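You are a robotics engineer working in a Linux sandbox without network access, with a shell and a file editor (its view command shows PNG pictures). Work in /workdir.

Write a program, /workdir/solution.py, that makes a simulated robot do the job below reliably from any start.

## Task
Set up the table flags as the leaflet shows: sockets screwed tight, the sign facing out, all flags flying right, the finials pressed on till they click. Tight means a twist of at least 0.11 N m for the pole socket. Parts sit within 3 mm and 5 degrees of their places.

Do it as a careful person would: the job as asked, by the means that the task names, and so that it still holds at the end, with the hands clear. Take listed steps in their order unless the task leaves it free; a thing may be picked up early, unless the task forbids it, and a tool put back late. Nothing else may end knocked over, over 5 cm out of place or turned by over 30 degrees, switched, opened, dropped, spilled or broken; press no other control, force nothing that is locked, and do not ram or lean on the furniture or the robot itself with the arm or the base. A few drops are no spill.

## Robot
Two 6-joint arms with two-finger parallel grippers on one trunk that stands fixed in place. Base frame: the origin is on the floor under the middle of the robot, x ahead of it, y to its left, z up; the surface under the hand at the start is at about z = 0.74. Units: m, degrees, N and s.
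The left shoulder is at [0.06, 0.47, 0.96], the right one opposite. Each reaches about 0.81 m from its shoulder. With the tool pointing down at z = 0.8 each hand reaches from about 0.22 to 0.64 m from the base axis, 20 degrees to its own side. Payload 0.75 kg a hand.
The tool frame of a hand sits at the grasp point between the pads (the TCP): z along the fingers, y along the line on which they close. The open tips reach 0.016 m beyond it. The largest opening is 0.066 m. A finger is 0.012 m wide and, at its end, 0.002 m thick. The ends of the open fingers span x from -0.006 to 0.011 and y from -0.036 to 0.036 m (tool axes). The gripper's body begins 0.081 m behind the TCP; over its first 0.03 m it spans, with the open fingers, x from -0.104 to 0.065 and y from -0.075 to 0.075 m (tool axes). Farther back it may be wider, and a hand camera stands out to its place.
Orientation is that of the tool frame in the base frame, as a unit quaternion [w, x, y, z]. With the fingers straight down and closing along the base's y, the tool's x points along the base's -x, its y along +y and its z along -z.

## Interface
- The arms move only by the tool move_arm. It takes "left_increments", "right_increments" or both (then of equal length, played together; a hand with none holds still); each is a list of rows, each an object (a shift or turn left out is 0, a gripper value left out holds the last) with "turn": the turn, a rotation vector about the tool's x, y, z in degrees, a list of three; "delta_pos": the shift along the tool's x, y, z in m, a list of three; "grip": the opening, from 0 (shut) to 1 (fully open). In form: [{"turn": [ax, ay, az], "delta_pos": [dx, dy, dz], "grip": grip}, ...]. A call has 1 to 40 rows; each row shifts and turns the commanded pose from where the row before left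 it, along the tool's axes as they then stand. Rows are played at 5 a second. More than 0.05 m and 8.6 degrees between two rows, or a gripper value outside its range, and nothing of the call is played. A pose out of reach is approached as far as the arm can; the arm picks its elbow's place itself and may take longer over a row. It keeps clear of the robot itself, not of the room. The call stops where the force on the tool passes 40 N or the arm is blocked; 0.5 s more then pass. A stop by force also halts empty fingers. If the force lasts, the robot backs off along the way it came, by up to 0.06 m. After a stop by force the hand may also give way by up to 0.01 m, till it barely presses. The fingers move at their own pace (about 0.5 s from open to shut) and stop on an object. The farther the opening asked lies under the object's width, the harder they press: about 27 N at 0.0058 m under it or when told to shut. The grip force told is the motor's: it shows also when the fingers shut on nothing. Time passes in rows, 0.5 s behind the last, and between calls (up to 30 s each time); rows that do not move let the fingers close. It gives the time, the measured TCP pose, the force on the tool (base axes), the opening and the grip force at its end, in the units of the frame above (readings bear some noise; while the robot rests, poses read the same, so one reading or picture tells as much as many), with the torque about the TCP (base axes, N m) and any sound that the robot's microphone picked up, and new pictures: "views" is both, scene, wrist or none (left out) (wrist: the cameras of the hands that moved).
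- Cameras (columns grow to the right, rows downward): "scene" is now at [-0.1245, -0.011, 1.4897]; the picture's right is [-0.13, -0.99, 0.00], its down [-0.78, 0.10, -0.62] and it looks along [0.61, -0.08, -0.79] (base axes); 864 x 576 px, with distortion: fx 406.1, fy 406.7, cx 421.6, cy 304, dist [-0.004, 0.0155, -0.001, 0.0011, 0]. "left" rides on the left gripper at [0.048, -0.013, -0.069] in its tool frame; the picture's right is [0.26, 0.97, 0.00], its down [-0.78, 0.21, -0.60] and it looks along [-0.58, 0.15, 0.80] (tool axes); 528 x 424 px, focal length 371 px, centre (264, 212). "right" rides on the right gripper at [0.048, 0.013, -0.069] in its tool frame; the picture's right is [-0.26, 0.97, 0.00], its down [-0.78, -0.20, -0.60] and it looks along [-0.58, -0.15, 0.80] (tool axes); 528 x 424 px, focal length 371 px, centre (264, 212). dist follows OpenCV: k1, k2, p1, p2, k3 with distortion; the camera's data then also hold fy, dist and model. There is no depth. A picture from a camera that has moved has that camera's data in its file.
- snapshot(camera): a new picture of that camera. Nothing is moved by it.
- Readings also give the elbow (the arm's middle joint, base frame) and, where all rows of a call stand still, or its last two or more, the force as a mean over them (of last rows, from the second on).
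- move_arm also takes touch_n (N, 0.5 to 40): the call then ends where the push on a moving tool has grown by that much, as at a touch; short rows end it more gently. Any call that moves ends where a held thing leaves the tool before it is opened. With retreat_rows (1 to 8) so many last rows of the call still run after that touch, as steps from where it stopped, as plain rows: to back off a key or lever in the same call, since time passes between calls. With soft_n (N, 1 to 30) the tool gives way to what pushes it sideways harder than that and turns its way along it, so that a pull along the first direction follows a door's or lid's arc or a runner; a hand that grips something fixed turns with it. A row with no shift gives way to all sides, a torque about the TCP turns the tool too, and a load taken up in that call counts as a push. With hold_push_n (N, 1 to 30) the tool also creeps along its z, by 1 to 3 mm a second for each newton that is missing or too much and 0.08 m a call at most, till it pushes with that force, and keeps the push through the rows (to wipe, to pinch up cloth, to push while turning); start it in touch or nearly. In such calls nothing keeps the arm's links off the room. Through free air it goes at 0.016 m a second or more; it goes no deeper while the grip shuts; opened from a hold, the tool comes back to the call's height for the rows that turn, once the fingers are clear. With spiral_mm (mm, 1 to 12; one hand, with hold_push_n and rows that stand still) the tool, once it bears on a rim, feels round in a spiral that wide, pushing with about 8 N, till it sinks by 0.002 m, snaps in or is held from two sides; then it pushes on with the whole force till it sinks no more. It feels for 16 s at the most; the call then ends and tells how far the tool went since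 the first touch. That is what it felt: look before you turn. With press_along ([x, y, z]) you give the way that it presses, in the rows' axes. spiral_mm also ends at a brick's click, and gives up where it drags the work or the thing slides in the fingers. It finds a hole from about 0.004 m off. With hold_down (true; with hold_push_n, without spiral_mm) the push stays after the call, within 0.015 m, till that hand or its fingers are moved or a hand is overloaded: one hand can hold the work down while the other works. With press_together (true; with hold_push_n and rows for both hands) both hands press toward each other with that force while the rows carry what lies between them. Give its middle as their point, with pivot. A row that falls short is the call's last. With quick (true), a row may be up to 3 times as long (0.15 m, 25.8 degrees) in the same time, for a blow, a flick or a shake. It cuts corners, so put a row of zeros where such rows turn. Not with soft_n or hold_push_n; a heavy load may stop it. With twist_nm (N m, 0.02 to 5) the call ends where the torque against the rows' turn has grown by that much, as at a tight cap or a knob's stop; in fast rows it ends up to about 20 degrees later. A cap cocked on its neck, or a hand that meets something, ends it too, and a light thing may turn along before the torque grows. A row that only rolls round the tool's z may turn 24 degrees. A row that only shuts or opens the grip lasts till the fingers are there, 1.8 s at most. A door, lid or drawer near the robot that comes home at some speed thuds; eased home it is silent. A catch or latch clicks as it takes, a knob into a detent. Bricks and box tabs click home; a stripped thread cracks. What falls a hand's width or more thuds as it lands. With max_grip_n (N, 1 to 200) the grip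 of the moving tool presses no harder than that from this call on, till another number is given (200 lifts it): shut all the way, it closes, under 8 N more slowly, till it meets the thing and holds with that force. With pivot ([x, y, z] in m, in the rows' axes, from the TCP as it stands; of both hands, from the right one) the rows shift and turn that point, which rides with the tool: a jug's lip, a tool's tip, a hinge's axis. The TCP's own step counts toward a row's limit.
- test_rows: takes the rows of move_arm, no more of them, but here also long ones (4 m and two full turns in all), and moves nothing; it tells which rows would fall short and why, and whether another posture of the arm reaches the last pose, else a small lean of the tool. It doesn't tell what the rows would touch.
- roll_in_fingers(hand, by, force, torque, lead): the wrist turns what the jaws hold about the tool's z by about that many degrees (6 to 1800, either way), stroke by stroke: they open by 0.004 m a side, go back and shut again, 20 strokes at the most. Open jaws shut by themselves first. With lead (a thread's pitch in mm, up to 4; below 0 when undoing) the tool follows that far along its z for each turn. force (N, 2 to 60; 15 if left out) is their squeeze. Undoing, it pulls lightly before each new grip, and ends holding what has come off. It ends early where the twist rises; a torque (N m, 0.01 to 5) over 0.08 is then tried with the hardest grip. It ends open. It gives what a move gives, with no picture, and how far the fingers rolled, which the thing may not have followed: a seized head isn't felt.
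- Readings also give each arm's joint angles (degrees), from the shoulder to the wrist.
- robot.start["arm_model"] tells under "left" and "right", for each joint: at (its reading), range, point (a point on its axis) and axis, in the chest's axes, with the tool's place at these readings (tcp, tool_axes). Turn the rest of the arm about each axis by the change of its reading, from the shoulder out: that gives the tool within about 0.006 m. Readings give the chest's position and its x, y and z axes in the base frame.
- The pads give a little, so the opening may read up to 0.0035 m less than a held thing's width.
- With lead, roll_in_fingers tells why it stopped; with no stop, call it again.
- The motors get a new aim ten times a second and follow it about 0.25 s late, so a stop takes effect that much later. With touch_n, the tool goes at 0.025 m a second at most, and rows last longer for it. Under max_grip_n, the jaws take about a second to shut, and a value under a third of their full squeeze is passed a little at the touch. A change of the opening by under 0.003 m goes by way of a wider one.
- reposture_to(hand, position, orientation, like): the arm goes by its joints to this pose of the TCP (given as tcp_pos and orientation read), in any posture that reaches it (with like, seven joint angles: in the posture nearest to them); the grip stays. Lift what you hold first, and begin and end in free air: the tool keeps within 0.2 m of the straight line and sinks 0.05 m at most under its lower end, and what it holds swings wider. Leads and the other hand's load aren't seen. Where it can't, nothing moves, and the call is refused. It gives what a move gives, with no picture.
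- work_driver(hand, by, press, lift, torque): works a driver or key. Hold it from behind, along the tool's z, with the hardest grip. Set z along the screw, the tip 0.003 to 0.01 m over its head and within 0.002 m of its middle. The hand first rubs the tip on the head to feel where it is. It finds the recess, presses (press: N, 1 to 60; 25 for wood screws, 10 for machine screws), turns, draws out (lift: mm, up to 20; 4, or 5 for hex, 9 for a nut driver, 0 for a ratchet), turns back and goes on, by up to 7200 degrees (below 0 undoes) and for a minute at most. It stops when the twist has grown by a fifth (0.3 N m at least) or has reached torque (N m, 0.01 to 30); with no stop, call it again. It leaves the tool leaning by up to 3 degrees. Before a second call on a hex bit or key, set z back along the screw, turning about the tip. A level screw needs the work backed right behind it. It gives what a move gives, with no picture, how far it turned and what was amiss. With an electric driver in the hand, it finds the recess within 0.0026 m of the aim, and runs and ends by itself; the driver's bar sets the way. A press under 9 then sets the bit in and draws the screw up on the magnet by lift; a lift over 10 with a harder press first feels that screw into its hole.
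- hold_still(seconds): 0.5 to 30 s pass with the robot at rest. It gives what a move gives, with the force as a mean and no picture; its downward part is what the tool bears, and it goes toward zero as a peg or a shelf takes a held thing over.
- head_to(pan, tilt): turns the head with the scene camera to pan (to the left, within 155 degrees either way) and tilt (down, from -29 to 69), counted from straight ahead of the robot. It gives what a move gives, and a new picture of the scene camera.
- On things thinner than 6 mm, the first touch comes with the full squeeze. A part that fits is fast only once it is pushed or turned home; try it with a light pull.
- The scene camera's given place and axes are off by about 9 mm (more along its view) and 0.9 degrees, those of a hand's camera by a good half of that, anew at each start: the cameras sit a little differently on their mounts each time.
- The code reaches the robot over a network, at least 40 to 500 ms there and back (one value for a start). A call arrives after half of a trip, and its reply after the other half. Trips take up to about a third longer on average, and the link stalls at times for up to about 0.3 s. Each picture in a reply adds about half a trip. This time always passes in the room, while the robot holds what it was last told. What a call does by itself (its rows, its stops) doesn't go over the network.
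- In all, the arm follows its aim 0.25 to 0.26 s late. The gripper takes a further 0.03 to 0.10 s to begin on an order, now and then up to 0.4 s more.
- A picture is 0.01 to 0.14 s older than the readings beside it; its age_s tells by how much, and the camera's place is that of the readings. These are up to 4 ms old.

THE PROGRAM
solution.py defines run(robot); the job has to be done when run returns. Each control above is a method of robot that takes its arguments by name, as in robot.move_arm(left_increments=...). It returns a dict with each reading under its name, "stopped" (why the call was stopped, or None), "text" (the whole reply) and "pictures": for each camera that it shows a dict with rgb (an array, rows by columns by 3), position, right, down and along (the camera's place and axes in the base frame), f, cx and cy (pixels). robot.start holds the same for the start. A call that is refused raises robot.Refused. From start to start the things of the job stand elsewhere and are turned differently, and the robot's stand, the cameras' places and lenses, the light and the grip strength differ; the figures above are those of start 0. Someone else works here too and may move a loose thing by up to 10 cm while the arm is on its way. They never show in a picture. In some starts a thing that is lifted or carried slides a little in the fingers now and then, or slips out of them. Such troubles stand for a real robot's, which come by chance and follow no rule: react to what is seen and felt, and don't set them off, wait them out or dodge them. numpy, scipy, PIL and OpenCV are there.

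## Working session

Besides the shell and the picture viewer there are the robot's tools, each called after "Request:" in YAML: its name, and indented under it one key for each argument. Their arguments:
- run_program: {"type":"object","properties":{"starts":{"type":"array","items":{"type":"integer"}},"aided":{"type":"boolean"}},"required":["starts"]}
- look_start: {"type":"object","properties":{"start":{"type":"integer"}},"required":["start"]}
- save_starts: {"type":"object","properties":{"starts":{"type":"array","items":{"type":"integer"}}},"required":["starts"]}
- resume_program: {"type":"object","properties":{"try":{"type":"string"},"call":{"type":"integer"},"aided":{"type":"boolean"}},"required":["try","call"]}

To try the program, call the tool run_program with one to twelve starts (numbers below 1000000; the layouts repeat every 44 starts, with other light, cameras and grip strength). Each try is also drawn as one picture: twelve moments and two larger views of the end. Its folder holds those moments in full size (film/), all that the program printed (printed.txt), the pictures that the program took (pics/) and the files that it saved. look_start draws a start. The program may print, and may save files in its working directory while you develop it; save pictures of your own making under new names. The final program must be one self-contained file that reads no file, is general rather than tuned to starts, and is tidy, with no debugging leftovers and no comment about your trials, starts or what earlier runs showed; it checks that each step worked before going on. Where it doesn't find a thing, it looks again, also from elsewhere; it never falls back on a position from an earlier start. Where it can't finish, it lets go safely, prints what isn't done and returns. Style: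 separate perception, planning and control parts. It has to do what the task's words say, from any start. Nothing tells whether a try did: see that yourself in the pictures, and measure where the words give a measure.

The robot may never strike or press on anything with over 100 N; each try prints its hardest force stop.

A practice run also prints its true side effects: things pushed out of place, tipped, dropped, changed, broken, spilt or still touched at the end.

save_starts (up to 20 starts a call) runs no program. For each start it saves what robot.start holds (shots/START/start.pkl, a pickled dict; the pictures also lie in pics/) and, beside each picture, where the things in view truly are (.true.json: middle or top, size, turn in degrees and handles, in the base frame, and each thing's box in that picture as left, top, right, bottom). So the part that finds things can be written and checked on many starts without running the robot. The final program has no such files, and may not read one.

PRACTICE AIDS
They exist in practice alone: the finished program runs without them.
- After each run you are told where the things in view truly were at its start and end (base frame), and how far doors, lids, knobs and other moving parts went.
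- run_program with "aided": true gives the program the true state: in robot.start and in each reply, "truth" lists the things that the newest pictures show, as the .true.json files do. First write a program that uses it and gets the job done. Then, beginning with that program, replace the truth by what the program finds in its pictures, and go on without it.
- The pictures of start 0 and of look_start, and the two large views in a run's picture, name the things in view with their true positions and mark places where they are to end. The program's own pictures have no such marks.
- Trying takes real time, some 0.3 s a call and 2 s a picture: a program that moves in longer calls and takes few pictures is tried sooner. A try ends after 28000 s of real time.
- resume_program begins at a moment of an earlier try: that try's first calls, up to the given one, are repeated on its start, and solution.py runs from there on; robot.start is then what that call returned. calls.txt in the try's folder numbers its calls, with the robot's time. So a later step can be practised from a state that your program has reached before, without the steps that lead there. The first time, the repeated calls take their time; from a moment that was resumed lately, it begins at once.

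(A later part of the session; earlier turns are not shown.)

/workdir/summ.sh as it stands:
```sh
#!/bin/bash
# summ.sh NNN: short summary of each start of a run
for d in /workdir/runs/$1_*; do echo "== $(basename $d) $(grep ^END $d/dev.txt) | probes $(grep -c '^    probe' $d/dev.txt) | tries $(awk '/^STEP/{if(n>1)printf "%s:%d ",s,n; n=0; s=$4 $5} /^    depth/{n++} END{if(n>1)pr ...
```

```bash
cd /workdir; cat dev/p4*.py; cat dev/devtools.py dev/xbase.py dev/xall.py
```

```text
# ======================================================================================
# Control
# ======================================================================================

class Setback(Exception):
    """A step did not work out; the job may try it again."""


class Lost(Setback):
    """A part is not where it was thought to be, and has to be found anew."""


class Servo:
    """Moves one soft arm by joint angles, allowing for the weight and friction that hold each joint back."""

    def __init__(self, robot, side):
        self.robot, self.side, self.linkage = robot, side, Linkage(side)
        self.read(robot.start)
        self.command, self.command_known = self.q, False
        self.drift, self.trim = np.zeros(6), np.zeros((2, 6))
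        self.heard_snap = False

    def read(self, reply):
        self.reply = reply
        w, x, y, z = reply[self.side + '_orientation']
        self.told = pose(reply[self.side + '_tcp_pos'], Rotation.from_quat([x, y, z, w]).as_matrix())
        angles = np.delete(reply[self.side + '_joint angles'], 2) * DEG
        miss = self.told[:3, 3] - self.linkage.tool(angles)[:3, 3]
        self.q = angles + np.linalg.lstsq(self.linkage.jacobian(angles)[:3], miss, rcond=0.05)[0]
        self.opening = reply[self.side + '_opening']
        self.force = np.array(reply[self.side + '_ft_force'])

    def lead(self, q, way):
        """How far each joint's aim must lie from its reading for it to turn this way, or to rest."""
        levers = self.linkage.levers(q)
        slack = JOINT_SLACK + JOINT_LOADED_SLACK * np.abs(levers)
        return -JOINT_SAG * levers + way * slack + np.select([way < 0, way > 0], self.trim, self.trim.mean(0))

    def rows_to(self, aims):
        """The rows that take the command through these joint aims."""
        rows, last = [], self.linkage.tool(self.command)
        for aim in map(self.linkage.tool, aims):
            shift, swing = gap(last, aim)
            for now in between(last, aim, int(max(shift / 0.048, swing / (8.4 * DEG))) + 1):
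                step = to_twist(inverse(last) @ now)
                rows.append({'delta_pos': step[:3].tolist(), 'turn': (step[3:] / DEG).tolist()})
                last = now
        return rows

    def take_in(self, reply):
        before = self.q
        self.read(reply)
        self.drift = np.clip(self.drift + (self.q - before) / (0.4 * DEG), -1, 1)
        self.heard_snap |= bool(re.search(r'heard:.*(snap|click)', reply['text']))
        if 'now the measured one' in reply['text']:
            self.command, self.command_known = self.q, False

    def play(self, aims=(), opening=None, **options):
        """Sets the opening, if one is given, then goes through the aims. False if the robot stopped it."""
        rows = [] if opening is None else [{'grip': float(np.clip(opening / FULL_OPENING, 0, 1))}]
        rows = rows + self.rows_to(aims) or [{}]
        self.command = aims[-1] if len(aims) else self.command
        for first in range(0, len(rows), 40):
            self.take_in(self.robot.move_arm(**{self.side + '_increments': rows[first:first + 40]}, **options))
            if self.reply['stopped']:
                return False
        return True

    def anchor(self):
        """Rows count from the commanded pose, which is not told; where it is unknown, this sets it anew."""
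        if self.command_known:
            return
        aim = self.q + self.lead(self.q, np.zeros(6))
        tool = self.linkage.tool(aim)
        try:
            self.take_in(self.robot.reposture_to(
                hand=self.side, position=tool[:3, 3].tolist(), like=np.insert(aim / DEG, 2, 0).tolist(),
                orientation=np.roll(Rotation.from_matrix(tool[:3, :3]).as_quat(), 1).tolist()))
            self.command, self.command_known = aim, True
        except self.robot.Refused:
            pass

    def follow(self, path, bend=0.0, free=True, exact=False, **options):
        """Goes through joint readings. bend is what a push takes; in free air the friction is learned.

        The motors ignore the last millimetre of a move; an exact one ends in a small roll that wakes them.
        """
        aims, last, way = [], self.q, np.zeros(6)
        for q in path:
            way = np.where(np.abs(q - last) > 0.01 * DEG, np.sign(q - last), way)
            aims.append(q + self.lead(q, way) + bend)
            last = q
        if exact:
            aims.insert(-1, aims[-1] + np.array([0, 0, 0, 0, 0, -1.2 * DEG * (way[5] or 1)]))
        if not self.play(aims, **options):
            return False
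        if free:
            short = np.clip(last - self.q, -0.3 * DEG, 0.3 * DEG) * (way != 0)
            self.trim = np.clip(0.97 * self.trim + short * np.where([way < 0, way > 0], 0.3, 0.15), -0.6 * DEG, 0.6 * DEG)
        return True


class Hand(Servo):
    """One arm with its gripper and camera. It takes and gives true poses."""

    def __init__(self, robot, side, base, parts):
        super().__init__(robot, side)
        self.calibration, self.parts = Calibration(self.linkage, base), parts
        self.mount = inverse(self.told) @ View(robot.start['pictures'][side]).told
        self.home = base @ pose([0.30, -0.40 * self.linkage.sign, 1.08], grip_axes(0.3 * self.linkage.sign, 0))
        self.other, self.load, self.in_hand, self.load_width = None, None, None, 0.0

    @property
    def tool(self):
        return self.calibration.true_tool(self.q, self.drift)

    @property
    def held(self):
        return self.tool @ self.in_hand

    def take_in(self, reply):
        super().take_in(reply)
        if self.load and ('left the tool' in (reply['stopped'] or '') or self.opening < 0.6 * self.load_width - 0.0006):
            part, self.load, self.command, self.command_known = self.load, None, self.q, False
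            raise Lost(f'the {part.kind} slipped out of the {self.side} hand')
        if self.load:
            self.load.pose = self.held

    def spheres(self, tool=None):
        """The room that this arm takes, now or with the tool at a given pose."""
        q = self.q if tool is None else self.calibration.joints(tool)
        return Space(self.calibration, hand_beads(self.opening), None).spheres(q)

    def space(self, opening=None, ignore=(), loaded=False, also=()):
        """The free space for this hand, bare or with its load."""
        moving = hand_beads(self.opening if opening is None else opening)
        if loaded and self.load:
            moving = np.r_[moving, carry_beads(self.in_hand, BEADS[self.load.kind])]
        obstacles = [carry_beads(part.pose, BEADS[part.kind]) for part in self.parts
                     if part is not self.load and part not in ignore]
        if self.other not in ignore:
            obstacles.append(self.other.spheres())
        return Space(self.calibration, moving, np.concatenate([FIXED_BEADS, *obstacles, *also]))

    # ---- moving ----

    def postures(self, tools):
        """Joint readings for a run of tool poses."""
        path, drift, last = [], self.drift, self.q
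        for tool in tools:
            q = self.calibration.joints(tool, drift)
            if q is None or np.abs(q - last).max() > 40 * DEG:
                raise Setback(f'the {self.side} arm cannot follow a straight way')
            drift = np.clip(drift + (q - last) / (0.4 * DEG), -1, 1)
            path.append(q)
            last = q
        return path

    def slide(self, goal, step=0.012, **options):
        """Moves the tool on a straight line."""
        shift, swing = gap(self.tool, goal)
        count = int(max(shift / step, swing / (6 * DEG))) + 1
        return self.follow(self.postures(between(self.tool, goal, count)), **options)

    def nudge(self, goal, point, push=0.0, exact=True, **options):
        """One small move that puts a point of the tool over its place, and may push it down.

        The big joints stick and land coarsely, so small errors are left to the wrist.
        """
        tool, effect = self.tool, self.linkage.jacobian(self.q, point)
        error = np.r_[carry(goal, point) - carry(tool, point), to_twist(goal @ inverse(tool))[3:]]
        care = 1 / np.array([0.25 * MM, 0.25 * MM, 1.5 * MM, 0.7 * DEG, 0.7 * DEG, 0.7 * DEG])
        used = np.ones(6, bool)
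        for _ in range(2):
            rows = effect * used * care[:, None]
            step = np.linalg.solve(rows.T @ rows + np.eye(6) / (4 * DEG) ** 2, rows.T @ (error * care))
            used = np.abs(step) >= np.array([0.15, 0.18, 0.22, 0, 0, 0]) * DEG
        count = int(np.linalg.norm(error[:3]) / 0.004) + 1
        path = list(np.linspace(self.q, self.q + step, count + 1)[1:])
        return self.follow(path, bend=-push * effect[2] / JOINT_STIFFNESS, exact=exact, **options)

    def settle(self, goal, point=PAD, tolerance=0.001, angle=1.5 * DEG, rounds=4):
        """Corrects the tool's pose till a point that rides with it is over its place."""
        for _ in range(rounds):
            miss = carry(goal, point) - carry(self.tool, point)
            if np.hypot(*miss[:2]) < tolerance and abs(miss[2]) < 0.002 and gap(self.tool, goal)[1] < angle:
                return
            self.nudge(goal, point)

    def travel(self, goal, opening=None):
        """Goes round whatever is in the way to a pose in free air."""
        self.anchor()
        space = self.space(max(self.opening, opening or 0), loaded=True)
        target = space.posture(goal)
        way = None if target is None else space.route(self.q, target) or space.route(self.q, target, margin=0.006)
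        if way is None:
            raise Setback(f'the {self.side} hand has no free way')
        for q in way:
            if not self.follow(space.steps(self.q, q, 0.03, 7.5 * DEG), opening=opening):
                raise Setback(f'the {self.side} hand was stopped on its way: {self.reply["stopped"]}')
            opening = None

    def go_home(self):
        if gap(self.tool, self.home)[0] > 0.03:
            self.travel(self.home)

    def grip(self, opening, force=200):
        self.play(opening=opening, max_grip_n=force)

    # ---- looking ----

    def finger_solids(self):
        return fingers(self.opening) + fingers(self.opening, KNUCKLE)

    def picture(self):
        """A picture from the hand at rest, with the fingers of both hands as its covers."""
        self.play(views='wrist')
        view = View(self.reply['pictures'][self.side])
        view.pose = self.tool @ self.mount
        view.covers = ([solid.at(inverse(self.mount)) for solid in self.finger_solids()]
                       + [solid.at(inverse(view.pose) @ self.other.tool) for solid in self.other.finger_solids()])
        return view

    def find_mount(self):
        """Measures the camera's place on the hand from the fingers in its pictures."""
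        sights = []
        for opening in (0.046, FULL_OPENING):
            self.grip(opening)
            view = self.picture()
            view.covers = []
            sights.insert(0, Sight(view, [[finger] for finger in fingers(self.opening)], inverse(self.mount)))
        fit = fit_pose(sights, np.eye(4), seen_from(self.mount, spread(np.array([3.5, 3.5, 6]), 0.35)), tries=6)
        if fit.support > 0.45:
            self.mount = inverse(fit.pose) @ self.mount
        return fit

    def landmarks(self, with_board):
        groups = [PLINTH, SLOT_RIM] + [part.solids() for part in self.parts if part.fitted and part.kind == 'socket']
        groups += [[STUD[0].at(pose(stud))] for stud in STUDS
                   if not any(np.linalg.norm(part.foot - stud) < 0.03 for part in self.parts)]
        return groups + ([BOARD] + [[solid] for solid in WOODWORK] if with_board else [])

    def find_load(self, view):
        """How the load sits in the fingers; where it fits badly, it may have slid or swung in them."""
        sight = sight_of(view, self.load.kind, self.in_hand, inverse(self.mount))
        pads = inverse(self.in_hand) @ pose(PAD)
        fit = fit_pose([sight], self.in_hand, seen_from(pads, spread(np.array([2, 0.8, 2]), np.array([1.5, 3, 1.5]))))
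        if fit.support < 0.6:
            wide = seen_from(pads, spread(np.array([5, 0.8, 5]), np.array([2, 9, 2])))
            fit = max(fit, fit_pose([sight], self.in_hand, wide, tries=6), key=lambda fit: fit.score)
        return fit

    def look(self, with_board=False):
        """Takes a picture, and measures in it how the load sits and where the hand is by the plinth."""
        view = self.picture()
        if self.load:
            view.load_fit = self.find_load(view)
            if view.load_fit.good:
                self.in_hand = view.load_fit.pose
            view.covers += [solid.at(inverse(self.mount) @ self.in_hand) for solid in SHAPES[self.load.kind]]
        tool, view.doubt = self.calibration.predict(self.q, self.drift)
        raised = [part for part in self.parts if part.foot[2] > PLINTH_Z - 0.005 and part is not self.load]
        screens = [solid for part in raised if not (part.fitted and part.kind == 'socket') for solid in part.solids()]
        view.fit = fit_pose([Sight(view.behind(screens), self.landmarks(with_board), inverse(self.mount))],
                            inverse(tool), seen_from(tool, view.doubt))
        if view.fit.support > 0.45 and view.fit.points > 40:
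            before, view.doubt = view.doubt, seen_from(inverse(tool), view.fit.covariance)
            self.calibration.correct(to_twist(inverse(tool) @ inverse(view.fit.pose)), before, view.doubt)
        view.pose = self.tool @ self.mount
        if self.load:
            self.load.pose = self.held
        return view

    def find(self, view, kind, guess, doubt):
        """Fits a part near a guessed pose in one of this hand's pictures."""
        doubt = doubt + seen_from(inverse(guess) @ self.tool, view.doubt)
        return fit_pose([sight_of(view, kind, guess, inverse(view.pose))], guess, doubt)


# ---------------- development only ----------------
import os, pickle, time
np.set_printoptions(precision=4, suppress=True, linewidth=200)
_LOGF = None
def log(*a):
    global _LOGF
    if _LOGF is None: _LOGF = open('dev.txt', 'w')
    print(*a, file=_LOGF, flush=True)
def mm(v): return (np.asarray(v) * 1000).round(1)
def dg(v): return (np.asarray(v) / DEG).round(1)
_N = [0]
_TIMES = open('times.txt', 'w')
def show(view, items=(), name=''):
    im = cv2.resize(view.rgb, None, fx=2, fy=2, interpolation=cv2.INTER_CUBIC)
    for groups, M, col in items:
        for g in groups:
            for _, pts, _ in view.outline(g, M, 4):
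                for u in view.pixels(pts): cv2.circle(im, (int(u[0] * 2 + 1), int(u[1] * 2 + 1)), 1, col, -1)
    _N[0] += 1
    os.makedirs('dbg', exist_ok=True)
    if view.size[0] < 600: im = im[::-1, ::-1].copy()
    cv2.putText(im, f'{_N[0]} {name}', (10, 30), 0, 1, (255, 255, 0), 2)
    cv2.imwrite(f'dbg/{_N[0]:03d}_{name}.jpg', im[..., ::-1], [cv2.IMWRITE_JPEG_QUALITY, 88])
def extra(r):
    return ' | '.join(l for l in r['text'].split('\n') if l and not l.startswith(('time_s', 'left_', 'right_', 'chest', 'head pan', 'left joints allow', 'right joints allow', 'pictures')))
class Spy:
    def __init__(self, robot): self._r = robot; self.calls = 0; self.last = robot.start; self.B = None
    def __getattr__(self, n):
        f = getattr(self._r, n)
        if not callable(f) or isinstance(f, type): return f
        def g(**k):
            t0 = time.time(); r = f(**k); self.calls += 1; print(self.calls, n, '%.2f' % (time.time() - t0), '%.1f' % (r.get('time_s', 0) - self.last.get('time_s', 0)), len(r.get('pictures') or {}), '%.1f' % time.process_time(), file=_TIMES, flush=True); self.last = r if 'time_s' in r else self.last
            if 'truth' in r and r.get('pictures'): self.truth = r['truth']
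            e = extra(r)
            if e: log(f'   [call {self.calls} t={r.get("time_s")}] {e[:300]}')
            return r
        return g
NAMES = {'pole socket': 'socket', 'ball finial': 'finial', 'flag pole': 'pole', 'welcome sign': 'sign', 'teal flag': 'flag', 'orange flag': 'flag', 'purple flag': 'flag'}
def truth_near(spy, kind, p):
    c = [t for t in getattr(spy, 'truth', []) if NAMES.get(t['name']) == kind]
    if not c: return None
    t = min(c, key=lambda t: np.linalg.norm(np.array(t['centre']) - spy.B - p))
    return "%s %d %d" % (mm(np.array(t["centre"]) - spy.B).astype(int), t["yaw"], t["tilt"])
def checkpoint(name, robot, *things):
    hands = [t for t in things if isinstance(t, Hand)]
    keep = [(h.robot, h.reply) for h in hands]
    for h in hands: h.robot = h.reply = None
    import copyreg, io
    class P(pickle.Pickler):
        def persistent_id(self, o): return o.__name__ if isinstance(o, type) and o.__name__ in globals() and o.__module__ == Hand.__module__ else None
    with open(f'ck_{name}.pkl', 'wb') as f: P(f).dump((robot.calls, robot.B, things))
    for h, k in zip(hands, keep): h.robot, h.reply = k
    log('CHECKPOINT', name, 'call', robot.calls)
def restore(path, robot):
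    class U(pickle.Unpickler):
        def persistent_load(self, n): return globals()[n]
    calls, B, things = U(open('/workdir/runs/' + path, 'rb')).load()
    robot = Spy(robot); robot.calls = calls; robot.B = B
    for h in things:
        if isinstance(h, Hand): h.robot = robot; h.read(robot.start)
    return (robot,) + tuple(things)
SAVE = False
RECORD = False
_fit_pose = fit_pose
def fit_pose(sights, guess, covariance, tries=3):
    f = _fit_pose(sights, guess, covariance, tries)
    if RECORD and sights[0].view.size[0] < 600 and len(sights) == 1 and tries > 2:
        v = sights[0].view; flat = lambda s: (s.points, s.tone)
        _FITS.append(dict(call=_SPY[0].calls, focal=v.focal, centre=v.centre, covers=[flat(c) for c in v.covers], groups=[[flat(s) for s in g] for g in sights[0].groups], to_camera=sights[0].to_camera, guess=guess, cov=covariance, pose=f.pose, support=f.support, n=_N[0], truth=getattr(_SPY[0], 'truth', None), B=_SPY[0].B))
        pickle.dump(_FITS.pop(), _FITF); _FITF.flush()
    return f
_FITS = []; _FITF = open('fits.pkl', 'wb'); _SPY = [None]
_look = Hand.look
def look(h, with_board=False):
    t0 = h.tool; v = _look(h, with_board); e = to_twist(inverse(t0) @ h.tool)
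    s = f'{h.side[0]} look {_N[0] + 1} c{h.robot.calls} sup {v.fit.support:.2f}/{v.fit.points} inn {mm(e[:3])} {dg(np.linalg.norm(e[3:]))}'
    items = [(h.landmarks(with_board), inverse(v.pose), (255, 0, 0))]
    cov = v.covers
    if h.load:
        f = v.load_fit; c = centre(h.load)
        s += f' held {f.support:.2f}/{f.points} pad {mm(carry(inverse(h.in_hand), PAD))} c {mm(c)} tilt {dg(angle_between(h.load.axis, UP))} T {truth_near(h.robot, h.load.kind, c)}'
        v.covers = cov[:8]
        items.append(([SHAPES[h.load.kind]], inverse(h.mount) @ h.in_hand, (0, 255, 0)))
    log(s); show(v, items, h.load.kind if h.load else ''); v.covers = cov; v.items = items
    return v
Hand.look = look
_find = Hand.find
def overlay(h, v, kind, f):
    if SAVE: pickle.dump(dict(rgb=v.rgb, focal=v.focal, centre=v.centre, pose=v.pose, covers=[c.points for c in v.covers], kind=kind, fit=f.pose), open(f'dbg/{_N[0]:03d}_{kind}.pkl', 'wb'))
    _N[0] -= 1; cov = v.covers; v.covers = cov[:8]
    v.items.append(([SHAPES[kind]], inverse(v.pose) @ f.pose, (0, 255, 255)))
    show(v, v.items, h.load.kind if h and h.load else ''); v.covers = cov
def find(h, v, kind, guess, doubt):
    f = _find(h, v, kind, guess, doubt); p = Part(kind, f.pose); c = centre(p)
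    log(f'    find {kind} {f.support:.2f}/{f.points} moved {mm(f.pose[:3, 3] - guess[:3, 3])} c {mm(c)} tilt {dg(angle_between(p.axis, UP))} T {truth_near(h.robot, kind.replace("mast", "flag"), c)}')
    overlay(h, v, kind, f)
    return f
Hand.find = find
_mount = Hand.find_mount
def find_mount(h):
    f = _mount(h); log(h.side, 'mount %.2f' % f.support, mm(f.pose[:3, 3])); return f
Hand.find_mount = find_mount
def centre(p): return carry(p.pose, [0, -0.0525 if p.kind in ('flag', 'mast') else 0, HEIGHT[p.kind.replace('mast', 'flag')] / 2])
def plinth(robot):
    t = [t for t in getattr(robot, 'truth', []) if t['name'] == 'flag plinth']
    return t and (mm(t[0]['centre'] - robot.B)[:2], t[0]['yaw'])
def peek(h, stud):
    if not PEEK: return ''
    h.robot.snapshot(camera=h.side); return truth_near(h.robot, 'socket', stud), plinth(h.robot)
PEEK = False
def log_stock(job, view):
    out = []
    for p in job.parts:
        if p.fitted: continue
        c = centre(p); t = [t for t in getattr(job.robot, 'truth', []) if NAMES.get(t['name']) == p.kind]
        e = min([np.linalg.norm((t['centre'] - job.robot.B - c)[:2]) for t in t], default=-.001)
        out.append('%s%s%.0f' % (p.kind[:2], '' if p.upright else 'L', e * 1000))
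    log('stock', ' '.join(out), 'plinth', plinth(job.robot))
    show(view, [([p.solids() for p in job.parts], inverse(view.pose), (0, 255, 255))], 'scene')
def log_identify(job, view, part, f):
    p = Part(part.kind, f.pose); c = centre(p)
    log(f'    identify {p.kind} {f.support:.2f}/{f.points} c {mm(c)} tilt {dg(angle_between(p.axis, UP))} T {truth_near(job.robot, p.kind, c)}')
    overlay(None, view, p.kind, f)
def spy(robot):
    robot = _SPY[0] = Spy(robot); T = robot.start.get('truth'); robot.B = np.zeros(3)
    if T: robot.B = np.array([t for t in T if t['name'] == 'flag board'][0]['centre']) * [1, 1, 0]
    return robot
class _P(pickle.Pickler):
    def persistent_id(self, o):
        if isinstance(o, Spy): return 'ROBOT'
        if isinstance(o, dict) and 'text' in o and 'stopped' in o: return 'REPLY'
        return o.__name__ if isinstance(o, type) and o.__name__ in globals() and o.__module__ == Hand.__module__ else None
def save_job(job, k):
    with open(f'ck_{k}_{job.robot.calls}.pkl', 'wb') as f: _P(f).dump((job.robot.calls, job.robot.B, k, job))
def load_job(path, robot):
    robot = _SPY[0] = Spy(robot)
    class U(pickle.Unpickler):
        def persistent_load(self, n): return robot if n == 'ROBOT' else robot.start if n == 'REPLY' else globals()[n]
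    robot.calls, robot.B, k, job = U(open('/workdir/runs/' + path, 'rb')).load()
    return job, k
def do_steps(job, which):
    steps = list(job.steps())
    for k in which:
        if k: save_job(job, k)
        if not job.attempt(*steps[k]): print('FAILED', steps[k][0]); break
    job.finish(); log('END', job.robot.calls, job.robot.last['time_s'])
RECORD = True
def run(robot):
    job = Job(spy(robot))
    do_steps(job, range(len(list(job.steps()))))
```

```bash
cd /workdir; cat dev/p5*.py
```

```text
# ---- taking and passing parts ----

WIDTH = {'socket': 0.0184, 'finial': 0.0166, 'pole': 0.008, 'flag': 0.014, 'sign': 0.004}
LEAST_SUPPORT = {'socket': 0.55, 'finial': 0.55, 'pole': 0.35, 'flag': 0.35, 'sign': 0.35}


def look_at(hands, spot, slope):
    """Has the hand that can do it best take a picture of a spot: (hand, view)."""
    options = [(*viewpoint(hand.space(FULL_OPENING, ignore=[hand.other]), hand.mount, spot, slope), hand) for hand in hands]
    _, tool, hand = min(options, key=lambda option: option[0])
    if tool is None:
        raise Setback('no hand can get a close look')
    hand.other.go_home()
    hand.travel(tool, FULL_OPENING)
    return hand, hand.look()


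def close_on(hand, part, tool, doubt):
    """Goes to a tool pose on a part, following the part with the camera, and shuts the fingers on it."""
    on_part, where = inverse(part.pose) @ tool, part.pose
    middle = pose(carry(on_part, PAD))
    hand.travel(backed(tool), OPENING[part.kind])
    for distance, share in ((0.018, 1.0), (0.0, 0.1)):
        fit = hand.find(hand.look(), part.kind, where, seen_from(middle, doubt * share))
        if not fit.good or fit.support < LEAST_SUPPORT[part.kind]:
            raise Lost(f'the {part.kind} is not where it was')
        where = part.pose = fit.pose
        hand.slide(backed(where @ on_part, distance))
    hand.settle(where @ on_part)
    hand.grip(0)
    log('    opening', mm(hand.opening), hand.reply[hand.side + '_finger_force'])  #dev
    if abs(hand.opening + 0.0014 - (0.002 if on_cloth(part.kind, inverse(on_part)) else WIDTH[part.kind])) > 0.0022:
        raise Lost(f'the fingers missed the {part.kind}')
    hand.load, hand.load_width, hand.in_hand = part, hand.opening, inverse(hand.tool) @ where


def take(hand, part, hold, giver=None):
    """Grips a part as planned, and lifts it or has the giver let go of it."""
    space = hand.space(OPENING[part.kind], ignore=[part] if giver else [part, hand.other])
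    tool = visit(space, part.kind, part.pose, 0.0 if giver else LIFT, hold.in_hand)[1]
    if tool is None:
        raise Setback(f'the {hand.side} hand cannot reach the {part.kind}')
    if giver:
        close_on(hand, part, tool, spread(3.5, 2.0))
        let_go(giver)
    else:
        hand.other.go_home()
        close_on(hand, part, tool, resting_doubt(part.pose, 4, 2, 1.5, 0.4 if part.upright else 3))
        hand.slide(shifted(hand.tool, LIFT * UP), step=0.006)
    if not hand.look().load_fit.good and hand.load_width < 0.002:
        hand.load = None
        raise Lost(f'the {part.kind} did not come along')


def let_go(hand):
    """Opens the fingers and draws them back."""
    part, hand.load = hand.load, None
    hand.grip(OPENING[part.kind])
    hand.slide(backed(hand.tool))


def hover(hand, where, rise):
    """Brings the load to rise above a pose. Gives the tool's pose for the load at that pose."""
    kind = hand.load.kind
    _, tool, raised = visit(hand.space(OPENING[kind], ignore=[hand.other]), kind, where, rise, hand.in_hand)
    if tool is None:
        raise Setback(f'the {hand.side} hand cannot bring the {kind} to its place')
    hand.other.go_home()
    hand.travel(raised)
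    hand.look()
    return tool


def aligned(hand, where):
    """The tool's pose that has the load at this pose; all but the sign keep their own heading."""
    held = hand.held
    if hand.load.kind != 'sign':
        where = pose(where[:3, 3], turn_between(held[:3, 2], where[:3, 2]) @ held[:3, :3])
    return where @ inverse(hand.in_hand)


def sink(hand, mouth, depth, force):
    """Lowers the load into a mouth till it stops under a push of force, or snaps in. Gives how deep it went."""
    foot, push = hand.in_hand[:3, 3], 0.0
    level = aligned(hand, mouth)
    for _ in range(40):
        reached = mouth[2, 3] - hand.held[2, 3]
        stride = 0.002 if push else np.clip(depth - reached - 0.002, 0.003, 0.025 if reached > 0.005 else 0.003)
        hand.nudge(shifted(level, -(reached + stride) * mouth[:3, 2]), foot, push, free=reached + stride < -0.002)
        gained = mouth[2, 3] - hand.held[2, 3] - reached
        log('      sink', push, mm(hand.held[:3, 3] - mouth[:3, 3]), hand.force)  #dev
        if gained < 0.0008 and push >= force or reached + gained > depth + 0.005 or hand.heard_snap:
            break
        if gained < 0.0008 or gained > 0.002:
            push = np.clip(push + (force / 2 if gained < 0.0008 else -force / 2), 0, force)
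    reached = mouth[2, 3] - hand.held[2, 3]
    hand.follow([hand.q], free=False)
    return reached


def set_down(hand, station):
    """Stands the load on the board and lets go of it."""
    part, hand.heard_snap = hand.load, False
    hover(hand, station, 0.015)
    hand.settle(aligned(hand, shifted(station, 0.006 * UP)), hand.in_hand[:3, 3])
    sink(hand, station, 0.004, 1.0)
    part.pose = pose(np.r_[hand.held[:2, 3], station[2, 3]])
    let_go(hand)


def lay_down(hand):
    """Leaves the load on a free spot of the board."""
    part = hand.load
    space = hand.space(OPENING[part.kind], ignore=[hand.other])
    spots = [pose([x, y, BOARD_Z]) for x, y in product((-0.12, -0.06, -0.02), np.arange(-0.2, 0.31, 0.05))]
    spots = [spot for spot in spots if cdist(carry_beads(spot, BEADS[part.kind])[:, :3], space.obstacles[:, :3]).min() > 0.03]
    if spots:
        set_down(hand, min(spots, key=lambda spot: visit(space, part.kind, spot, 0.015, hand.in_hand)[0]))


def hand_over(giver, station, seat, rise):
    """Passes the load to the other hand in the air, in a grasp that serves at the seat."""
    part, taker = giver.load, giver.other
    hover(giver, station, 0.0)
    opening = OPENING[part.kind]
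    fits = grasp_costs(taker.space(opening, ignore=[part, giver]), part.kind, FITTING_GRASPS[part.kind], seat, rise)
    space = taker.space(opening, ignore=[part], also=[giver.spheres(backed(giver.tool))])
    hold = best_grasp(space, part.kind, fits, part.pose, 0.0)[1]
    if hold is None:
        raise Setback(f'the {taker.side} hand cannot take the {part.kind} over')
    take(taker, part, hold, giver)


def fetch(hands, part, seat, rise):
    """Gets a part into a hand that can bring it to its seat, and gives that hand."""
    for _ in range(3):
        way = plan_carry(hands, part, seat, rise)
        if way.hand is None:
            raise Setback(f'neither hand can bring the {part.kind} to its place')
        log('plan', part.kind, '%.1f' % way.cost, way.hand.side, way.station is not None and mm(way.station[:3, 3]))  #dev
        if way.hand.load is not part:
            take(way.hand, part, way.hold)
        if way.station is None:
            return way.hand
        if part.kind not in SET_DOWN:
            hand_over(way.hand, way.station, seat, rise)
            return way.hand.other
        set_down(way.hand, way.station)
    raise Setback(f'the {part.kind} could not be passed on')


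# ---- fitting one part into another ----

@dataclass
class Joint:
    """How deep a part goes over or into its bearer, how hard it is pushed, and how well it must be aimed."""
    depth: float
    force: float
    tolerance: float
    angle: float = 1.5 * DEG

    @property
    def rise(self):
        return self.depth + 0.014


JOINTS = {'socket': Joint(0.007, 2, 0.0010), 'sign': Joint(0.007, 3, 0.0010, 0.6 * DEG),
          'pole': Joint(0.027, 3, 0.0007), 'flag': Joint(HEIGHT['mast'], 3, 0.0007), 'finial': Joint(0.0074, 5, 0.0007)}
BEARER_DOUBT = {'socket': spread(np.array([1.5, 1.5, 0.5]), 0.5), 'pole': spread(np.array([1.5, 1.5, 0.7]), 0.9),
                'mast': spread(np.array([2, 2, 0.7]), np.array([1, 1, 2.5]))}


def mouth_of(kind, where):
    top = carry(where, HEIGHT[kind] * UP)
    return pose(top, where[:3, :3] if kind == 'slot' else turn_between(UP, where[:3, 2]))


class Aim:
    """Where a hand must take its load's foot to meet the top of a bearer, as pictures of both have shown it."""

    def __init__(self, hand, bearer):
        self.hand, self.bearer, self.watcher = hand, bearer, None
        self.pose, self.doubt = mouth_of(bearer.kind, bearer.pose), spread(2.5, 0.8)

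    @property
    def miss(self):
        """The load's pose as seen from the mouth."""
        return to_twist(inverse(self.pose) @ self.hand.held)

    def post_watcher(self, tools):
        """Brings the other hand's camera to the side, clear of this hand at the given poses."""
        hand, other = self.hand, self.hand.other
        space = other.space(FULL_OPENING, also=[hand.spheres(tool) for tool in tools])
        sight = self.bearer.top - carry(hand.tool, hand.mount[:3, 3])
        slope, width = (18 * DEG, 0.0) if self.bearer.kind in BEARER_DOUBT else (32 * DEG, 0.15)
        tool = viewpoint(space, other.mount, self.bearer.top, slope, width, across=sight)[1]
        if tool is not None:
            other.travel(tool, FULL_OPENING)
            self.watcher = other

    def find_bearer(self, hand, view):
        """The bearer in a picture. What belongs to the plinth is as well known as the hand's place."""
        kind, where = self.bearer.kind, self.bearer.pose
        if kind in BEARER_DOUBT:
            return hand.find(view, kind, where, BEARER_DOUBT[kind])
        return replace(view.fit, pose=where, covariance=seen_from(inverse(where) @ hand.tool, view.doubt))

    def take_in(self, load, bearer):
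        """Takes in the fits of the load and of the bearer, both from one picture."""
        if not (load.good and bearer.good):
            return
        believed = self.hand.held
        seen = self.pose @ inverse(mouth_of(self.bearer.kind, bearer.pose)) @ load.pose
        frame = inverse(pose(load.pose[:3, 3]))
        noise = (seen_from(frame @ load.pose, load.covariance) + seen_from(frame @ bearer.pose, bearer.covariance)
                 + spread(0.15, 0.2))
        keyed = self.bearer.kind == 'slot'
        swing = to_twist(believed @ inverse(seen))[3:] if keyed else np.cross(seen[:3, 2], believed[:3, 2])
        gain = self.doubt @ np.linalg.inv(self.doubt + noise)
        step = gain @ np.r_[believed[:3, 3] - seen[:3, 3], swing]
        self.pose = pose(self.pose[:3, 3] + step[:3], turn(step[3:] * [1, 1, keyed]) @ self.pose[:3, :3])
        self.doubt = self.doubt - gain @ self.doubt
        log('    aim step', mm(step[:3]), dg(step[3:]), 'miss', mm(self.miss[:3]), dg(self.miss[3:]), 'sd', mm(np.sqrt(np.diag(self.doubt))[:3]))  #dev

    def observe(self, jolt=0.0):
        """Looks with both cameras. After a touch the load may have shifted by jolt, in mm and degrees."""
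        hand, watcher = self.hand, self.watcher
        before = hand.held
        view = hand.look()
        self.pose = hand.held @ inverse(before) @ self.pose
        shift, swing = gap(before, hand.held)
        self.doubt = self.doubt + spread(0.6 + jolt + shift / MM, 0.3 + jolt + swing / DEG)
        self.take_in(replace(view.load_fit, pose=hand.held), self.find_bearer(hand, view))
        if watcher:
            view = watcher.look()
            bearer = self.find_bearer(watcher, view.behind(hand.load.solids()))
            guess = mouth_of(self.bearer.kind, bearer.pose) @ inverse(self.pose) @ hand.held
            self.take_in(watcher.find(view, hand.load.kind, guess, spread(2.0 + jolt / 2, 1.0 + jolt)), bearer)

    def line_up(self, joint, offset):
        """Brings the load just over a pose that is given from the mouth, till the pictures show it there."""
        hand = self.hand
        for count in range(5):
            height = 0.003 if count or hand.held[2, 3] < (self.pose @ offset)[2, 3] + 0.009 else 0.007
            goal = aligned(hand, shifted(self.pose @ offset, height * UP))
            hand.settle(goal, hand.in_hand[:3, 3], 0.8 * joint.tolerance, joint.angle, rounds=6)
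            self.observe()
            goal = aligned(hand, self.pose @ offset)
            miss = (hand.held - self.pose @ offset)[:3, 3]
            if np.hypot(*miss[:2]) < joint.tolerance and gap(hand.tool, goal)[1] < 1.5 * joint.angle and miss[2] < 0.006:
                return


def withdraw(hand, height):
    hand.slide(shifted(hand.tool, height * UP), step=0.006, free=False)


def plug(aim, joint, offset):
    """One try to put a round part on, aimed a little aside. True if it went all the way."""
    hand = aim.hand
    aim.line_up(joint, pose(offset))
    reached = sink(hand, aim.pose @ pose(offset), joint.depth, joint.force)
    log('    depth', mm(reached))  #dev
    if hand.heard_snap if hand.load.kind == 'finial' else reached > 0.9 * joint.depth - 0.0022:
        return True
    withdraw(hand, max(reached, 0) + 0.004)
    return False


SIGN_TILT, SIGN_INSET, SIGN_DIP = 4 * DEG, 0.004, 0.0045
SIGN_PROBES = np.array([-0.4, -1.1, 0.3, -1.8, 1.0, -0.4, -2.5, 1.7]) * MM


def tilted_sign(end, tilt, corner):
    """The sign's pose from the slot's mouth, with the lower corner of one end so far from its place."""
    pivot = np.array([0, end * 0.06, 0])
    return pose(pivot + corner, turn([-end * tilt, 0, 0])) @ pose(-pivot)


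def highest_corner(offset):
    """The height of the sign's higher foot corner, from a twist of its pose."""
    return offset[2] + 0.06 * abs(offset[3])


def slot_in(aim, joint, offset):
    """One try to put the sign in: a corner first, then along to the slot's end, then level. True if it is in."""
    hand = aim.hand
    end = np.sign(hand.tool[1, 0] - 0.5 * hand.tool[1, 2])

    def corner():
        return carry(hand.in_hand, [0, end * 0.06, 0])

    def corner_from_mouth():
        return carry(inverse(aim.pose) @ hand.tool, corner())

    def over(aside, inset, height, tilt=SIGN_TILT):
        return aligned(hand, aim.pose @ tilted_sign(end, tilt, [aside, -end * inset, height]))

    aim.line_up(joint, tilted_sign(end, SIGN_TILT, [0, -end * SIGN_INSET, 0]))
    for aside in SIGN_PROBES + offset[0] / 3:
        hand.settle(over(aside, SIGN_INSET, 0.0025), corner(), 0.0004, joint.angle, rounds=3)
        for depth in (0.0005, 0.003, SIGN_DIP):
            hand.nudge(over(aside, SIGN_INSET, -depth), corner(), free=False, exact=depth < 0.001)
        aim.observe(jolt=0.7)
        log('    probe', mm(aside), mm(corner_from_mouth()), plinth(hand.robot))  #dev
        if corner_from_mouth()[2] < -0.002:
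            break
        withdraw(hand, 0.003)
    else:
        return False
    aside = corner_from_mouth()[0]
    for beyond in (0.003, 0.005):
        for height, share in ((-SIGN_DIP, 1), (-0.006, 0.6), (-0.007, 0.3), (-0.0075, 0)):
            hand.nudge(over(aside, -beyond, height, share * SIGN_TILT), corner(), free=False, exact=False)
        sink(hand, aim.pose @ pose([aside, end * 0.001, 0]), joint.depth, joint.force)
        aim.observe(jolt=2.0)
        if abs(aim.miss[0]) < 0.0035 and highest_corner(aim.miss) < -0.0025:
            return True
        if corner_from_mouth()[2] > -0.002:
            break
    withdraw(hand, 0.012)
    return False


SEARCH_OFFSETS = np.array([(0, 0, 0), (0, 0, 0), (-1, 0.6, 0), (1, 0.6, 0), (0, -1.2, 0)]) * MM


def mate(hand, bearer, seat):
    """Puts the load over or into its bearer, and keeps hold of it. Gives the hand that has the best view of it."""
    kind, hand.heard_snap = hand.load.kind, False
    joint = JOINTS[kind]
    seated = hover(hand, seat, joint.rise)
    aim = Aim(hand, bearer)
    aim.post_watcher([seated, backed(seated)])
    for offset in SEARCH_OFFSETS:
        aim.observe(jolt=0.5)
        if (slot_in if kind == 'sign' else plug)(aim, joint, offset):
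            return aim.watcher if aim.watcher and kind == 'sign' else hand
    raise Setback(f'the {kind} does not go onto the {bearer.kind}')


def swing_flag(hand):
    """Turns the held flag round its pole till it flies to the right."""
    for _ in range(3):
        error = yaw_of(hand.held)
        if abs(error) < 1.0 * DEG:
            return
        count = int(abs(error) / (4 * DEG)) + 1
        flags = [hand.held @ pose(rotation=turn_z(-error * k / count)) for k in range(1, count + 1)]
        hand.follow(hand.postures([flag @ inverse(hand.in_hand) for flag in flags]), free=False)
        hand.look()


# ---- screwing ----

THREAD_TURN, THREAD_LENGTH = 1090 * DEG, 0.003
SNUG_TWIST, TIGHT_TWIST = 0.10, 0.15


class Screwing:
    """Turns a socket down its stud: in long strokes by its neck, then in short ones by its knurled base."""

    def __init__(self, socket, stud):
        self.socket, self.stud, self.turned, self.arc, self.hold = socket, stud, 0.0, None, None

    def tool_at(self, heading):
        self.socket.pose = pose(self.stud + max(0, 1 - self.turned / THREAD_TURN) * THREAD_LENGTH * UP)
        return pose(self.socket.foot, turn_z(heading)) @ inverse(self.hold.in_hand)

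    def heading(self):
        return self.arc.outward + yaw_of(pose(rotation=turn_z(-self.arc.outward)) @ self.arc.hand.tool)

    def sweep(self, goal, step, **options):
        hand, start = self.arc.hand, self.heading()
        headings = np.linspace(start, goal, int(abs(goal - start) / step) + 2)[1:]
        return hand.follow(hand.postures([self.tool_at(heading) for heading in headings]), **options)

    def stroke(self, centre, half, step, twist):
        """One grip and turn. True if the twist rose to the given limit."""
        hand = self.arc.hand
        centre = np.clip(centre, self.arc.low + half, self.arc.high - half)
        self.sweep(centre + half, 7.5 * DEG)
        hand.settle(self.tool_at(centre + half), tolerance=0.0007)
        start = self.heading()
        hand.grip(0)
        width = hand.opening
        if not 0.014 < width < 0.030:
            raise Setback('the fingers missed the socket')
        stopped = not self.sweep(centre - half, step, twist_nm=twist, free=False)
        self.turned += start - self.heading()
        log('stroke', dg([start - self.arc.outward, self.heading() - self.arc.outward]), 'total', dg(self.turned), twist, stopped, mm(width), mm((self.tool_at(self.heading()) - hand.tool)[:3, 3]), hand.reply[hand.side + '_ft_torque'][2], peek(hand, self.stud))  #dev
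        hand.grip(width + 0.011)
        hand.anchor()
        return stopped

    def approach(self, hold, heading, distances):
        hand, self.hold = self.arc.hand, hold
        for distance in distances:
            hand.look()
            hand.slide(backed(self.tool_at(heading), distance))

    def tighten(self, hands):
        arc = self.arc = max((widest_arc(hand, self.socket) for hand in hands), key=lambda arc: arc.merit)
        if arc.hand is None:
            raise Setback('neither hand can turn the socket')
        hand, short = arc.hand, min(16 * DEG, (arc.high - arc.low) / 2)
        middle, self.hold = np.clip(arc.outward, arc.low + short, arc.high - short), neck_grasp(arc.lean)
        log('arc', hand.side, dg([arc.low - arc.outward, arc.high - arc.outward]), arc.lean)  #dev
        hand.other.go_home()
        hand.travel(backed(self.tool_at(middle)), 0.030)
        self.approach(neck_grasp(arc.lean), middle, (0.018, 0.0))
        while self.turned < THREAD_TURN - 70 * DEG:
            half = min(arc.high - arc.low, THREAD_TURN - 50 * DEG - self.turned) / 2
            if self.stroke(middle, half, 6 * DEG, SNUG_TWIST) and self.turned > 0.85 * THREAD_TURN:
                break
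        self.sweep(middle, 7.5 * DEG)
        hand.grip(0.040)
        self.approach(base_grasp(arc.lean), middle, (0.008, 0.0))
        stops = 0
        for _ in range(14):
            stops += self.stroke(middle, short, 2 * DEG, TIGHT_TWIST) and self.turned > THREAD_TURN - 30 * DEG
            if stops >= 2 and self.turned > THREAD_TURN + 30 * DEG or stops >= 5:
                break
        hand.slide(backed(hand.tool))
        for each in hands:
            each.calibration.loosen()
        hand.look()
        if stops < 2:
            raise Setback('the socket does not get tight')
```

```bash
cd /workdir; cat dev/p6*.py
```

```text
# ======================================================================================
# The job
# ======================================================================================

PLACES = ('right', 'middle', 'left')
FLAG_COLOURS = ('purple', 'orange', 'teal')
KIT = ([('pole', 'brass')] * 3 + [('flag', colour) for colour in FLAG_COLOURS] + [('sign', 'red')]
       + [('socket', 'brass')] * 3 + [('finial', 'brass')] * 3)
HEAD_POSES = ((0, 52), (18, 58), (-18, 58), (0, 44))
LOOKOUTS = [np.array([x, y, BOARD_Z]) for x, y in product((0.1, -0.1), (0.25, 0.0, -0.25))]
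SEATED_DOUBT = {'socket': spread(np.array([1.5, 1.5, 3]), 1.5), 'pole': spread(np.array([1.5, 1.5, 4]), 1.5),
                'sign': spread(np.array([0.7, 1.5, 3]), np.array([2.5, 1, 0.6])), 'finial': spread(4, 3),
                'flag': spread(np.array([3, 4, 4]), np.array([2, 1.5, 3]))}
POLE_LEAN = 2 * DEG
TRIES = 5


class Job:
    """Keeps track of the parts, and takes the leaflet's steps in their order."""

    def __init__(self, robot):
        self.robot, self.hands, self.fitted = robot, [], {}
        self.parts = [Part('pole', pose(cup)) for cup in CUPS]
        self.chosen, self.screwing = None, {}

    # ---- finding things ----

    def overviews(self):
        """Pictures of the board from one head pose after the other, each with the board's pose."""
        for pan, tilt in HEAD_POSES:
            view = View(self.robot.head_to(pan=pan, tilt=tilt)['pictures']['scene'])
            board = find_board(view)
            if board is not None:
                yield view, board

    def views(self):
        """Pictures to search for parts in: the head's first, then the hands'."""
        for hand in self.hands:
            hand.go_home()
        yield from (view for view, _ in self.overviews())
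        for spot in LOOKOUTS:
            yield look_at(self.hands, spot, 70 * DEG)[1]

    def take_stock(self, view):
        """Replaces what is known of the loose parts by what a picture shows."""
        survey = Survey(view)
        found = [part for part in self.parts if part.fitted]
        found += [pole for pole in (Part('pole', pose(cup)) for cup in CUPS) if survey.shows(pole) > 0.25]
        for part in found:
            survey.explain(part.solids())
        for kind, colour in KIT:
            if sum((part.kind, part.colour) == (kind, colour) for part in found) < KIT.count((kind, colour)):
                where = survey.search(kind, colour)
                if where is not None:
                    found.append(Part(kind, where, colour))
                    survey.explain(found[-1].solids())
        self.parts[:] = found
        log_stock(self, view)  #dev

    def choose(self, kind, colour):
        """Finds a loose part of this kind; those farthest right go first, as the places do."""
        for view in self.views():
            self.take_stock(view)
            loose = [part for part in self.parts if (part.kind, part.colour) == (kind, colour) and not part.fitted]
            for part in sorted(loose, key=lambda part: part.foot[1]):
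                if kind not in SET_DOWN or self.inspect(part):
                    return part
        raise Setback(f'no {kind} is to be found')

    def inspect(self, part):
        """Has a close look at how a small part stands or lies. False if it isn't there."""
        middle = (part.foot + part.top) / 2
        _, view = look_at(self.hands, middle, 50 * DEG)
        fit = identify(view, part.kind, middle)
        log_identify(self, view, part, fit)  #dev
        if fit.support < LEAST_SUPPORT[part.kind]:
            return False
        part.pose = fit.pose
        if part.upright:
            part.pose = pose(np.r_[part.foot[:2], surface_z(part.foot)])
        return True

    # ---- the steps ----

    def prepare(self):
        """Finds the board, and learns where the cameras sit and how the arms bend."""
        board = next((board for _, board in self.overviews()), None)
        if board is None:
            raise Setback('the board is not to be found')
        if not self.hands:
            left, right = self.hands = [Hand(self.robot, side, inverse(board), self.parts) for side in ('left', 'right')]
            left.other, right.other = right, left
        for hand in self.hands:
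            hand.anchor()
            hand.slide(shifted(hand.tool, max(0, hand.home[2, 3] - hand.tool[2, 3]) * UP), step=0.03)
        self.take_stock(next(self.views()))
        for hand in self.hands:
            hand.find_mount()
            for tool in calibration_poses(hand):
                hand.travel(tool)
                hand.look(with_board=True)
            hand.go_home()

    def install(self, kind, colour, bearer, place):
        """Fits a part of the kit onto its bearer, and checks that it stays there."""
        joint = JOINTS[kind]
        seat = mouth_of(bearer.kind, bearer.pose) @ pose(-joint.depth * UP)
        part = self.chosen = self.chosen or self.choose(kind, colour)
        hand = fetch(self.hands, part, seat, joint.rise)
        viewer = mate(hand, bearer, seat)
        if kind == 'flag':
            swing_flag(hand)
        let_go(hand)
        fit = viewer.find(viewer.look(), kind, shifted(seat, 0.001 * UP), SEATED_DOUBT[kind])
        offset = to_twist(inverse(seat) @ fit.pose)
        log('  seated', kind, mm(offset[:3]), dg(offset[3:]))  #dev
        if not fit.good:
            raise Lost(f'the {kind} did not stay on the {bearer.kind}')
        if (highest_corner(offset) if kind == 'sign' else offset[2]) > max(0.004, joint.depth / 4) and kind != 'finial':
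            part.pose = fit.pose
            raise Setback(f'the {kind} is not all the way down')
        part.pose, part.fitted = seat, True
        self.fitted[kind, place], self.chosen = part, None

    def fit_socket(self, place):
        self.install('socket', 'brass', Part('stud', pose(STUDS[place])), place)

    def fit_sign(self):
        self.install('sign', 'red', Part('slot', pose(SLOT)), 1)

    def fit_pole(self, place):
        self.install('pole', 'brass', self.fitted['socket', place], place)

    def fit_flag(self, place):
        pole = self.fitted['pole', place]
        self.install('flag', FLAG_COLOURS[place], pole, place)
        pole.pose = pose(pole.foot, turn([POLE_LEAN, 0, 0]))
        self.fitted['flag', place].pose = pole.pose @ pose(COLLAR * UP)

    def fit_finial(self, place):
        self.install('finial', 'brass', Part('mast', self.fitted['flag', place].pose), place)

    def trim_flag(self, place):
        """Checks from above that a flag flies to the right, and turns it if it doesn't."""
        flag = self.fitted['flag', place]
        for _ in range(4):
            hand, view = look_at(self.hands, carry(flag.pose, [0, -0.05, 0.07]), 65 * DEG)
            fit = hand.find(view, 'flag', flag.pose, spread(2, np.array([1, 1, 12])))
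            log('  flag yaw', dg(yaw_of(fit.pose)))  #dev
            if not fit.good:
                raise Setback('the flag is not to be seen')
            flag.pose = flag.pose @ pose(rotation=turn_z(yaw_of(fit.pose) - yaw_of(flag.pose)))
            if abs(yaw_of(flag.pose)) < 2.5 * DEG:
                return
            hand, tool = plan_swing(self.hands, flag)
            if hand is None:
                raise Setback('neither hand can turn the flag')
            hand.other.go_home()
            upright = flag.pose @ pose(rotation=turn_z(-yaw_of(flag.pose)))
            close_on(hand, flag, tool, spread(2, 1.5))
            swing_flag(hand)
            let_go(hand)
            flag.pose = upright
        raise Setback('the flag does not stay turned')

    def steps(self):
        """What is to be done, in order: (name, action)."""
        yield 'finding the board', self.prepare
        for place, name in enumerate(PLACES):
            yield f'putting the {name} socket on', partial(self.fit_socket, place)
            yield f'screwing the {name} socket tight', partial(self.tighten_socket, place)
        yield 'putting the sign in', self.fit_sign
        for words, action in (('putting the {} pole in', self.fit_pole), ('putting the {} flag on', self.fit_flag),
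                              ('pressing the {} finial on', self.fit_finial), ('setting the {} flag right', self.trim_flag)):
            for place, name in enumerate(PLACES):
                yield words.format(name), partial(action, place)

    def tighten_socket(self, place):
        self.screwing.setdefault(place, Screwing(self.fitted['socket', place], STUDS[place])).tighten(self.hands)

    # ---- when something goes wrong ----

    def recover(self, setback):
        """Frees the empty hands and takes them out of the way."""
        if isinstance(setback, Lost) and not any(hand.load for hand in self.hands):
            self.chosen = None
        for hand in self.hands:
            with suppress(Setback):
                if not hand.load and gap(hand.tool, hand.home)[0] > 0.03:
                    hand.grip(min(hand.opening + 0.016, FULL_OPENING))
                    hand.anchor()
                    hand.slide(backed(hand.tool, 0.03))
            with suppress(Setback):
                if not hand.load:
                    hand.go_home()

    def attempt(self, name, action):
        for _ in range(TRIES):
            log('STEP', name, self.robot.calls, self.robot.last['time_s'])  #dev
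            try:
                action()
                return True
            except Setback as setback:
                print(f'{name}: {setback}')
                log('SETBACK', setback)  #dev
                self.recover(setback)
        return False

    def finish(self):
        """Lays down whatever is still held, and takes the hands clear."""
        for hand in self.hands:
            if hand.load:
                with suppress(Setback):
                    lay_down(hand)
        self.recover(None)


def run(robot):
    job = Job(robot)
    steps = list(job.steps())
    while steps and job.attempt(*steps[0]):
        steps.pop(0)
    job.finish()
    print('Not done: ' + '; '.join(name for name, _ in steps) if steps else 'The table flags are set up.')
```

```bash
cd /workdir; ./summ.sh 028; for d in runs/028_*; do echo $d; tail -1 $d/times.txt; awk '{s+=$3} END{print s}' $d/times.txt; done; grep -n -E "STEP|SETBACK|^plan" runs/028_start5/dev.txt | tail -40
```

```text
== 028_start11 END 1191 1885.5 | probes 1 | tries middlefinial:5 middlefinial:5 middlefinial:4  | yaw 2.9 -1.9 -9.9 -0.3 -2.5 -0.4 
== 028_start14 END 2641 3757.2 | probes 112 | tries leftfinial:2  | yaw -0.7 -0.9 -4.1 -1.3 
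== 028_start16 END 1006 1743.7 | probes 2 | tries middlefinial:4  | yaw 4.2 0.3 -0.5 -1.6 
== 028_start29 END 1069 2056.9 | probes 1 | tries  | yaw -3.5 0.6 -0.1 1.6 
== 028_start43 END 1025 1787.6 | probes 1 | tries rightpole:5  | yaw 
== 028_start5 END 784 1633.3 | probes 2 | tries rightpole:3  | yaw 
== 028_start6 END 1267 1899.5 | probes 1 | tries leftsocket:5 rightpole:3  | yaw -0.1 2.0 -0.3 
== 028_start8 END 1073 1863.2 | probes 3 | tries  | yaw -0.7 1.1 -4.1 -1.1 
runs/028_start11
1191 move_arm 2.09 3.3 0 102.7
2125.95
runs/028_start14
2641 move_arm 1.53 3.4 0 158.4
3516.17
runs/028_start16
1006 move_arm 2.11 3.5 0 83.3
1853.99
runs/028_start29
1069 move_arm 1.69 3.4 0 87.2
2071.51
runs/028_start43
1025 move_arm 1.64 3.2 0 74.9
2023.5
runs/028_start5
784 move_arm 2.51 5.1 0 60.3
1795.8
runs/028_start6
1267 move_arm 1.86 3.2 0 91.5
2054.86
runs/028_start8
1073 move_arm 2.41 3.6 0 84.0
2074.01
11:STEP putting the right socket on 30 64.9
15:plan socket 0.4 right False
42:STEP screwing the right socket tight 63 133.1
66:STEP putting the middle socket on 152 352.6
70:plan socket 2.2 left [-125.   192.5  749. ]
82:plan socket 0.2 right False
109:STEP screwing the middle socket tight 205 455.5
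134:STEP putting the left socket on 303 680.0
138:plan socket 1.0 left False
167:STEP screwing the left socket tight 336 745.7
196:STEP putting the sign in 452 1000.0
198:plan sign 0.9 right False
239:STEP putting the right pole in 498 1080.0
241:plan pole 2.5 left [-192.6  202.5  860. ]
321:STEP putting the middle pole in 579 1232.5
325:plan pole 2.5 left [-192.6  202.5  860. ]
330:SETBACK the pole is not where it was
333:STEP putting the middle pole in 590 1253.7
336:plan pole 2.5 left [-192.6  202.5  860. ]
341:SETBACK the pole is not where it was
344:STEP putting the middle pole in 599 1268.7
348:plan pole 2.5 left [-192.6  202.5  860. ]
351:SETBACK the left hand was stopped on its way: stopped in row 2 (left hand): the force on the tool passed its limit at 56 N (the readings are from after the stop); the commanded pose is now the measured one
357:STEP putting the middle pole in 609 1293.2
358:plan pole 2.5 left [-192.6  202.5  860. ]
462:STEP putting the left pole in 663 1394.8
468:plan pole 0.3 left False
536:STEP putting the right flag on 702 1470.1
541:plan flag 1.2 right False
638:STEP putting the middle flag on 754 1569.7
643:plan flag 6.8 right False
659:SETBACK the right hand cannot bring the flag to its place
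660:STEP putting the middle flag on 766 1598.4
661:SETBACK neither hand can bring the flag to its place
662:STEP putting the middle flag on 766 1598.4
663:SETBACK neither hand can bring the flag to its place
664:STEP putting the middle flag on 766 1598.4
665:SETBACK neither hand can bring the flag to its place
666:STEP putting the middle flag on 766 1598.4
667:SETBACK neither hand can bring the flag to its place
```

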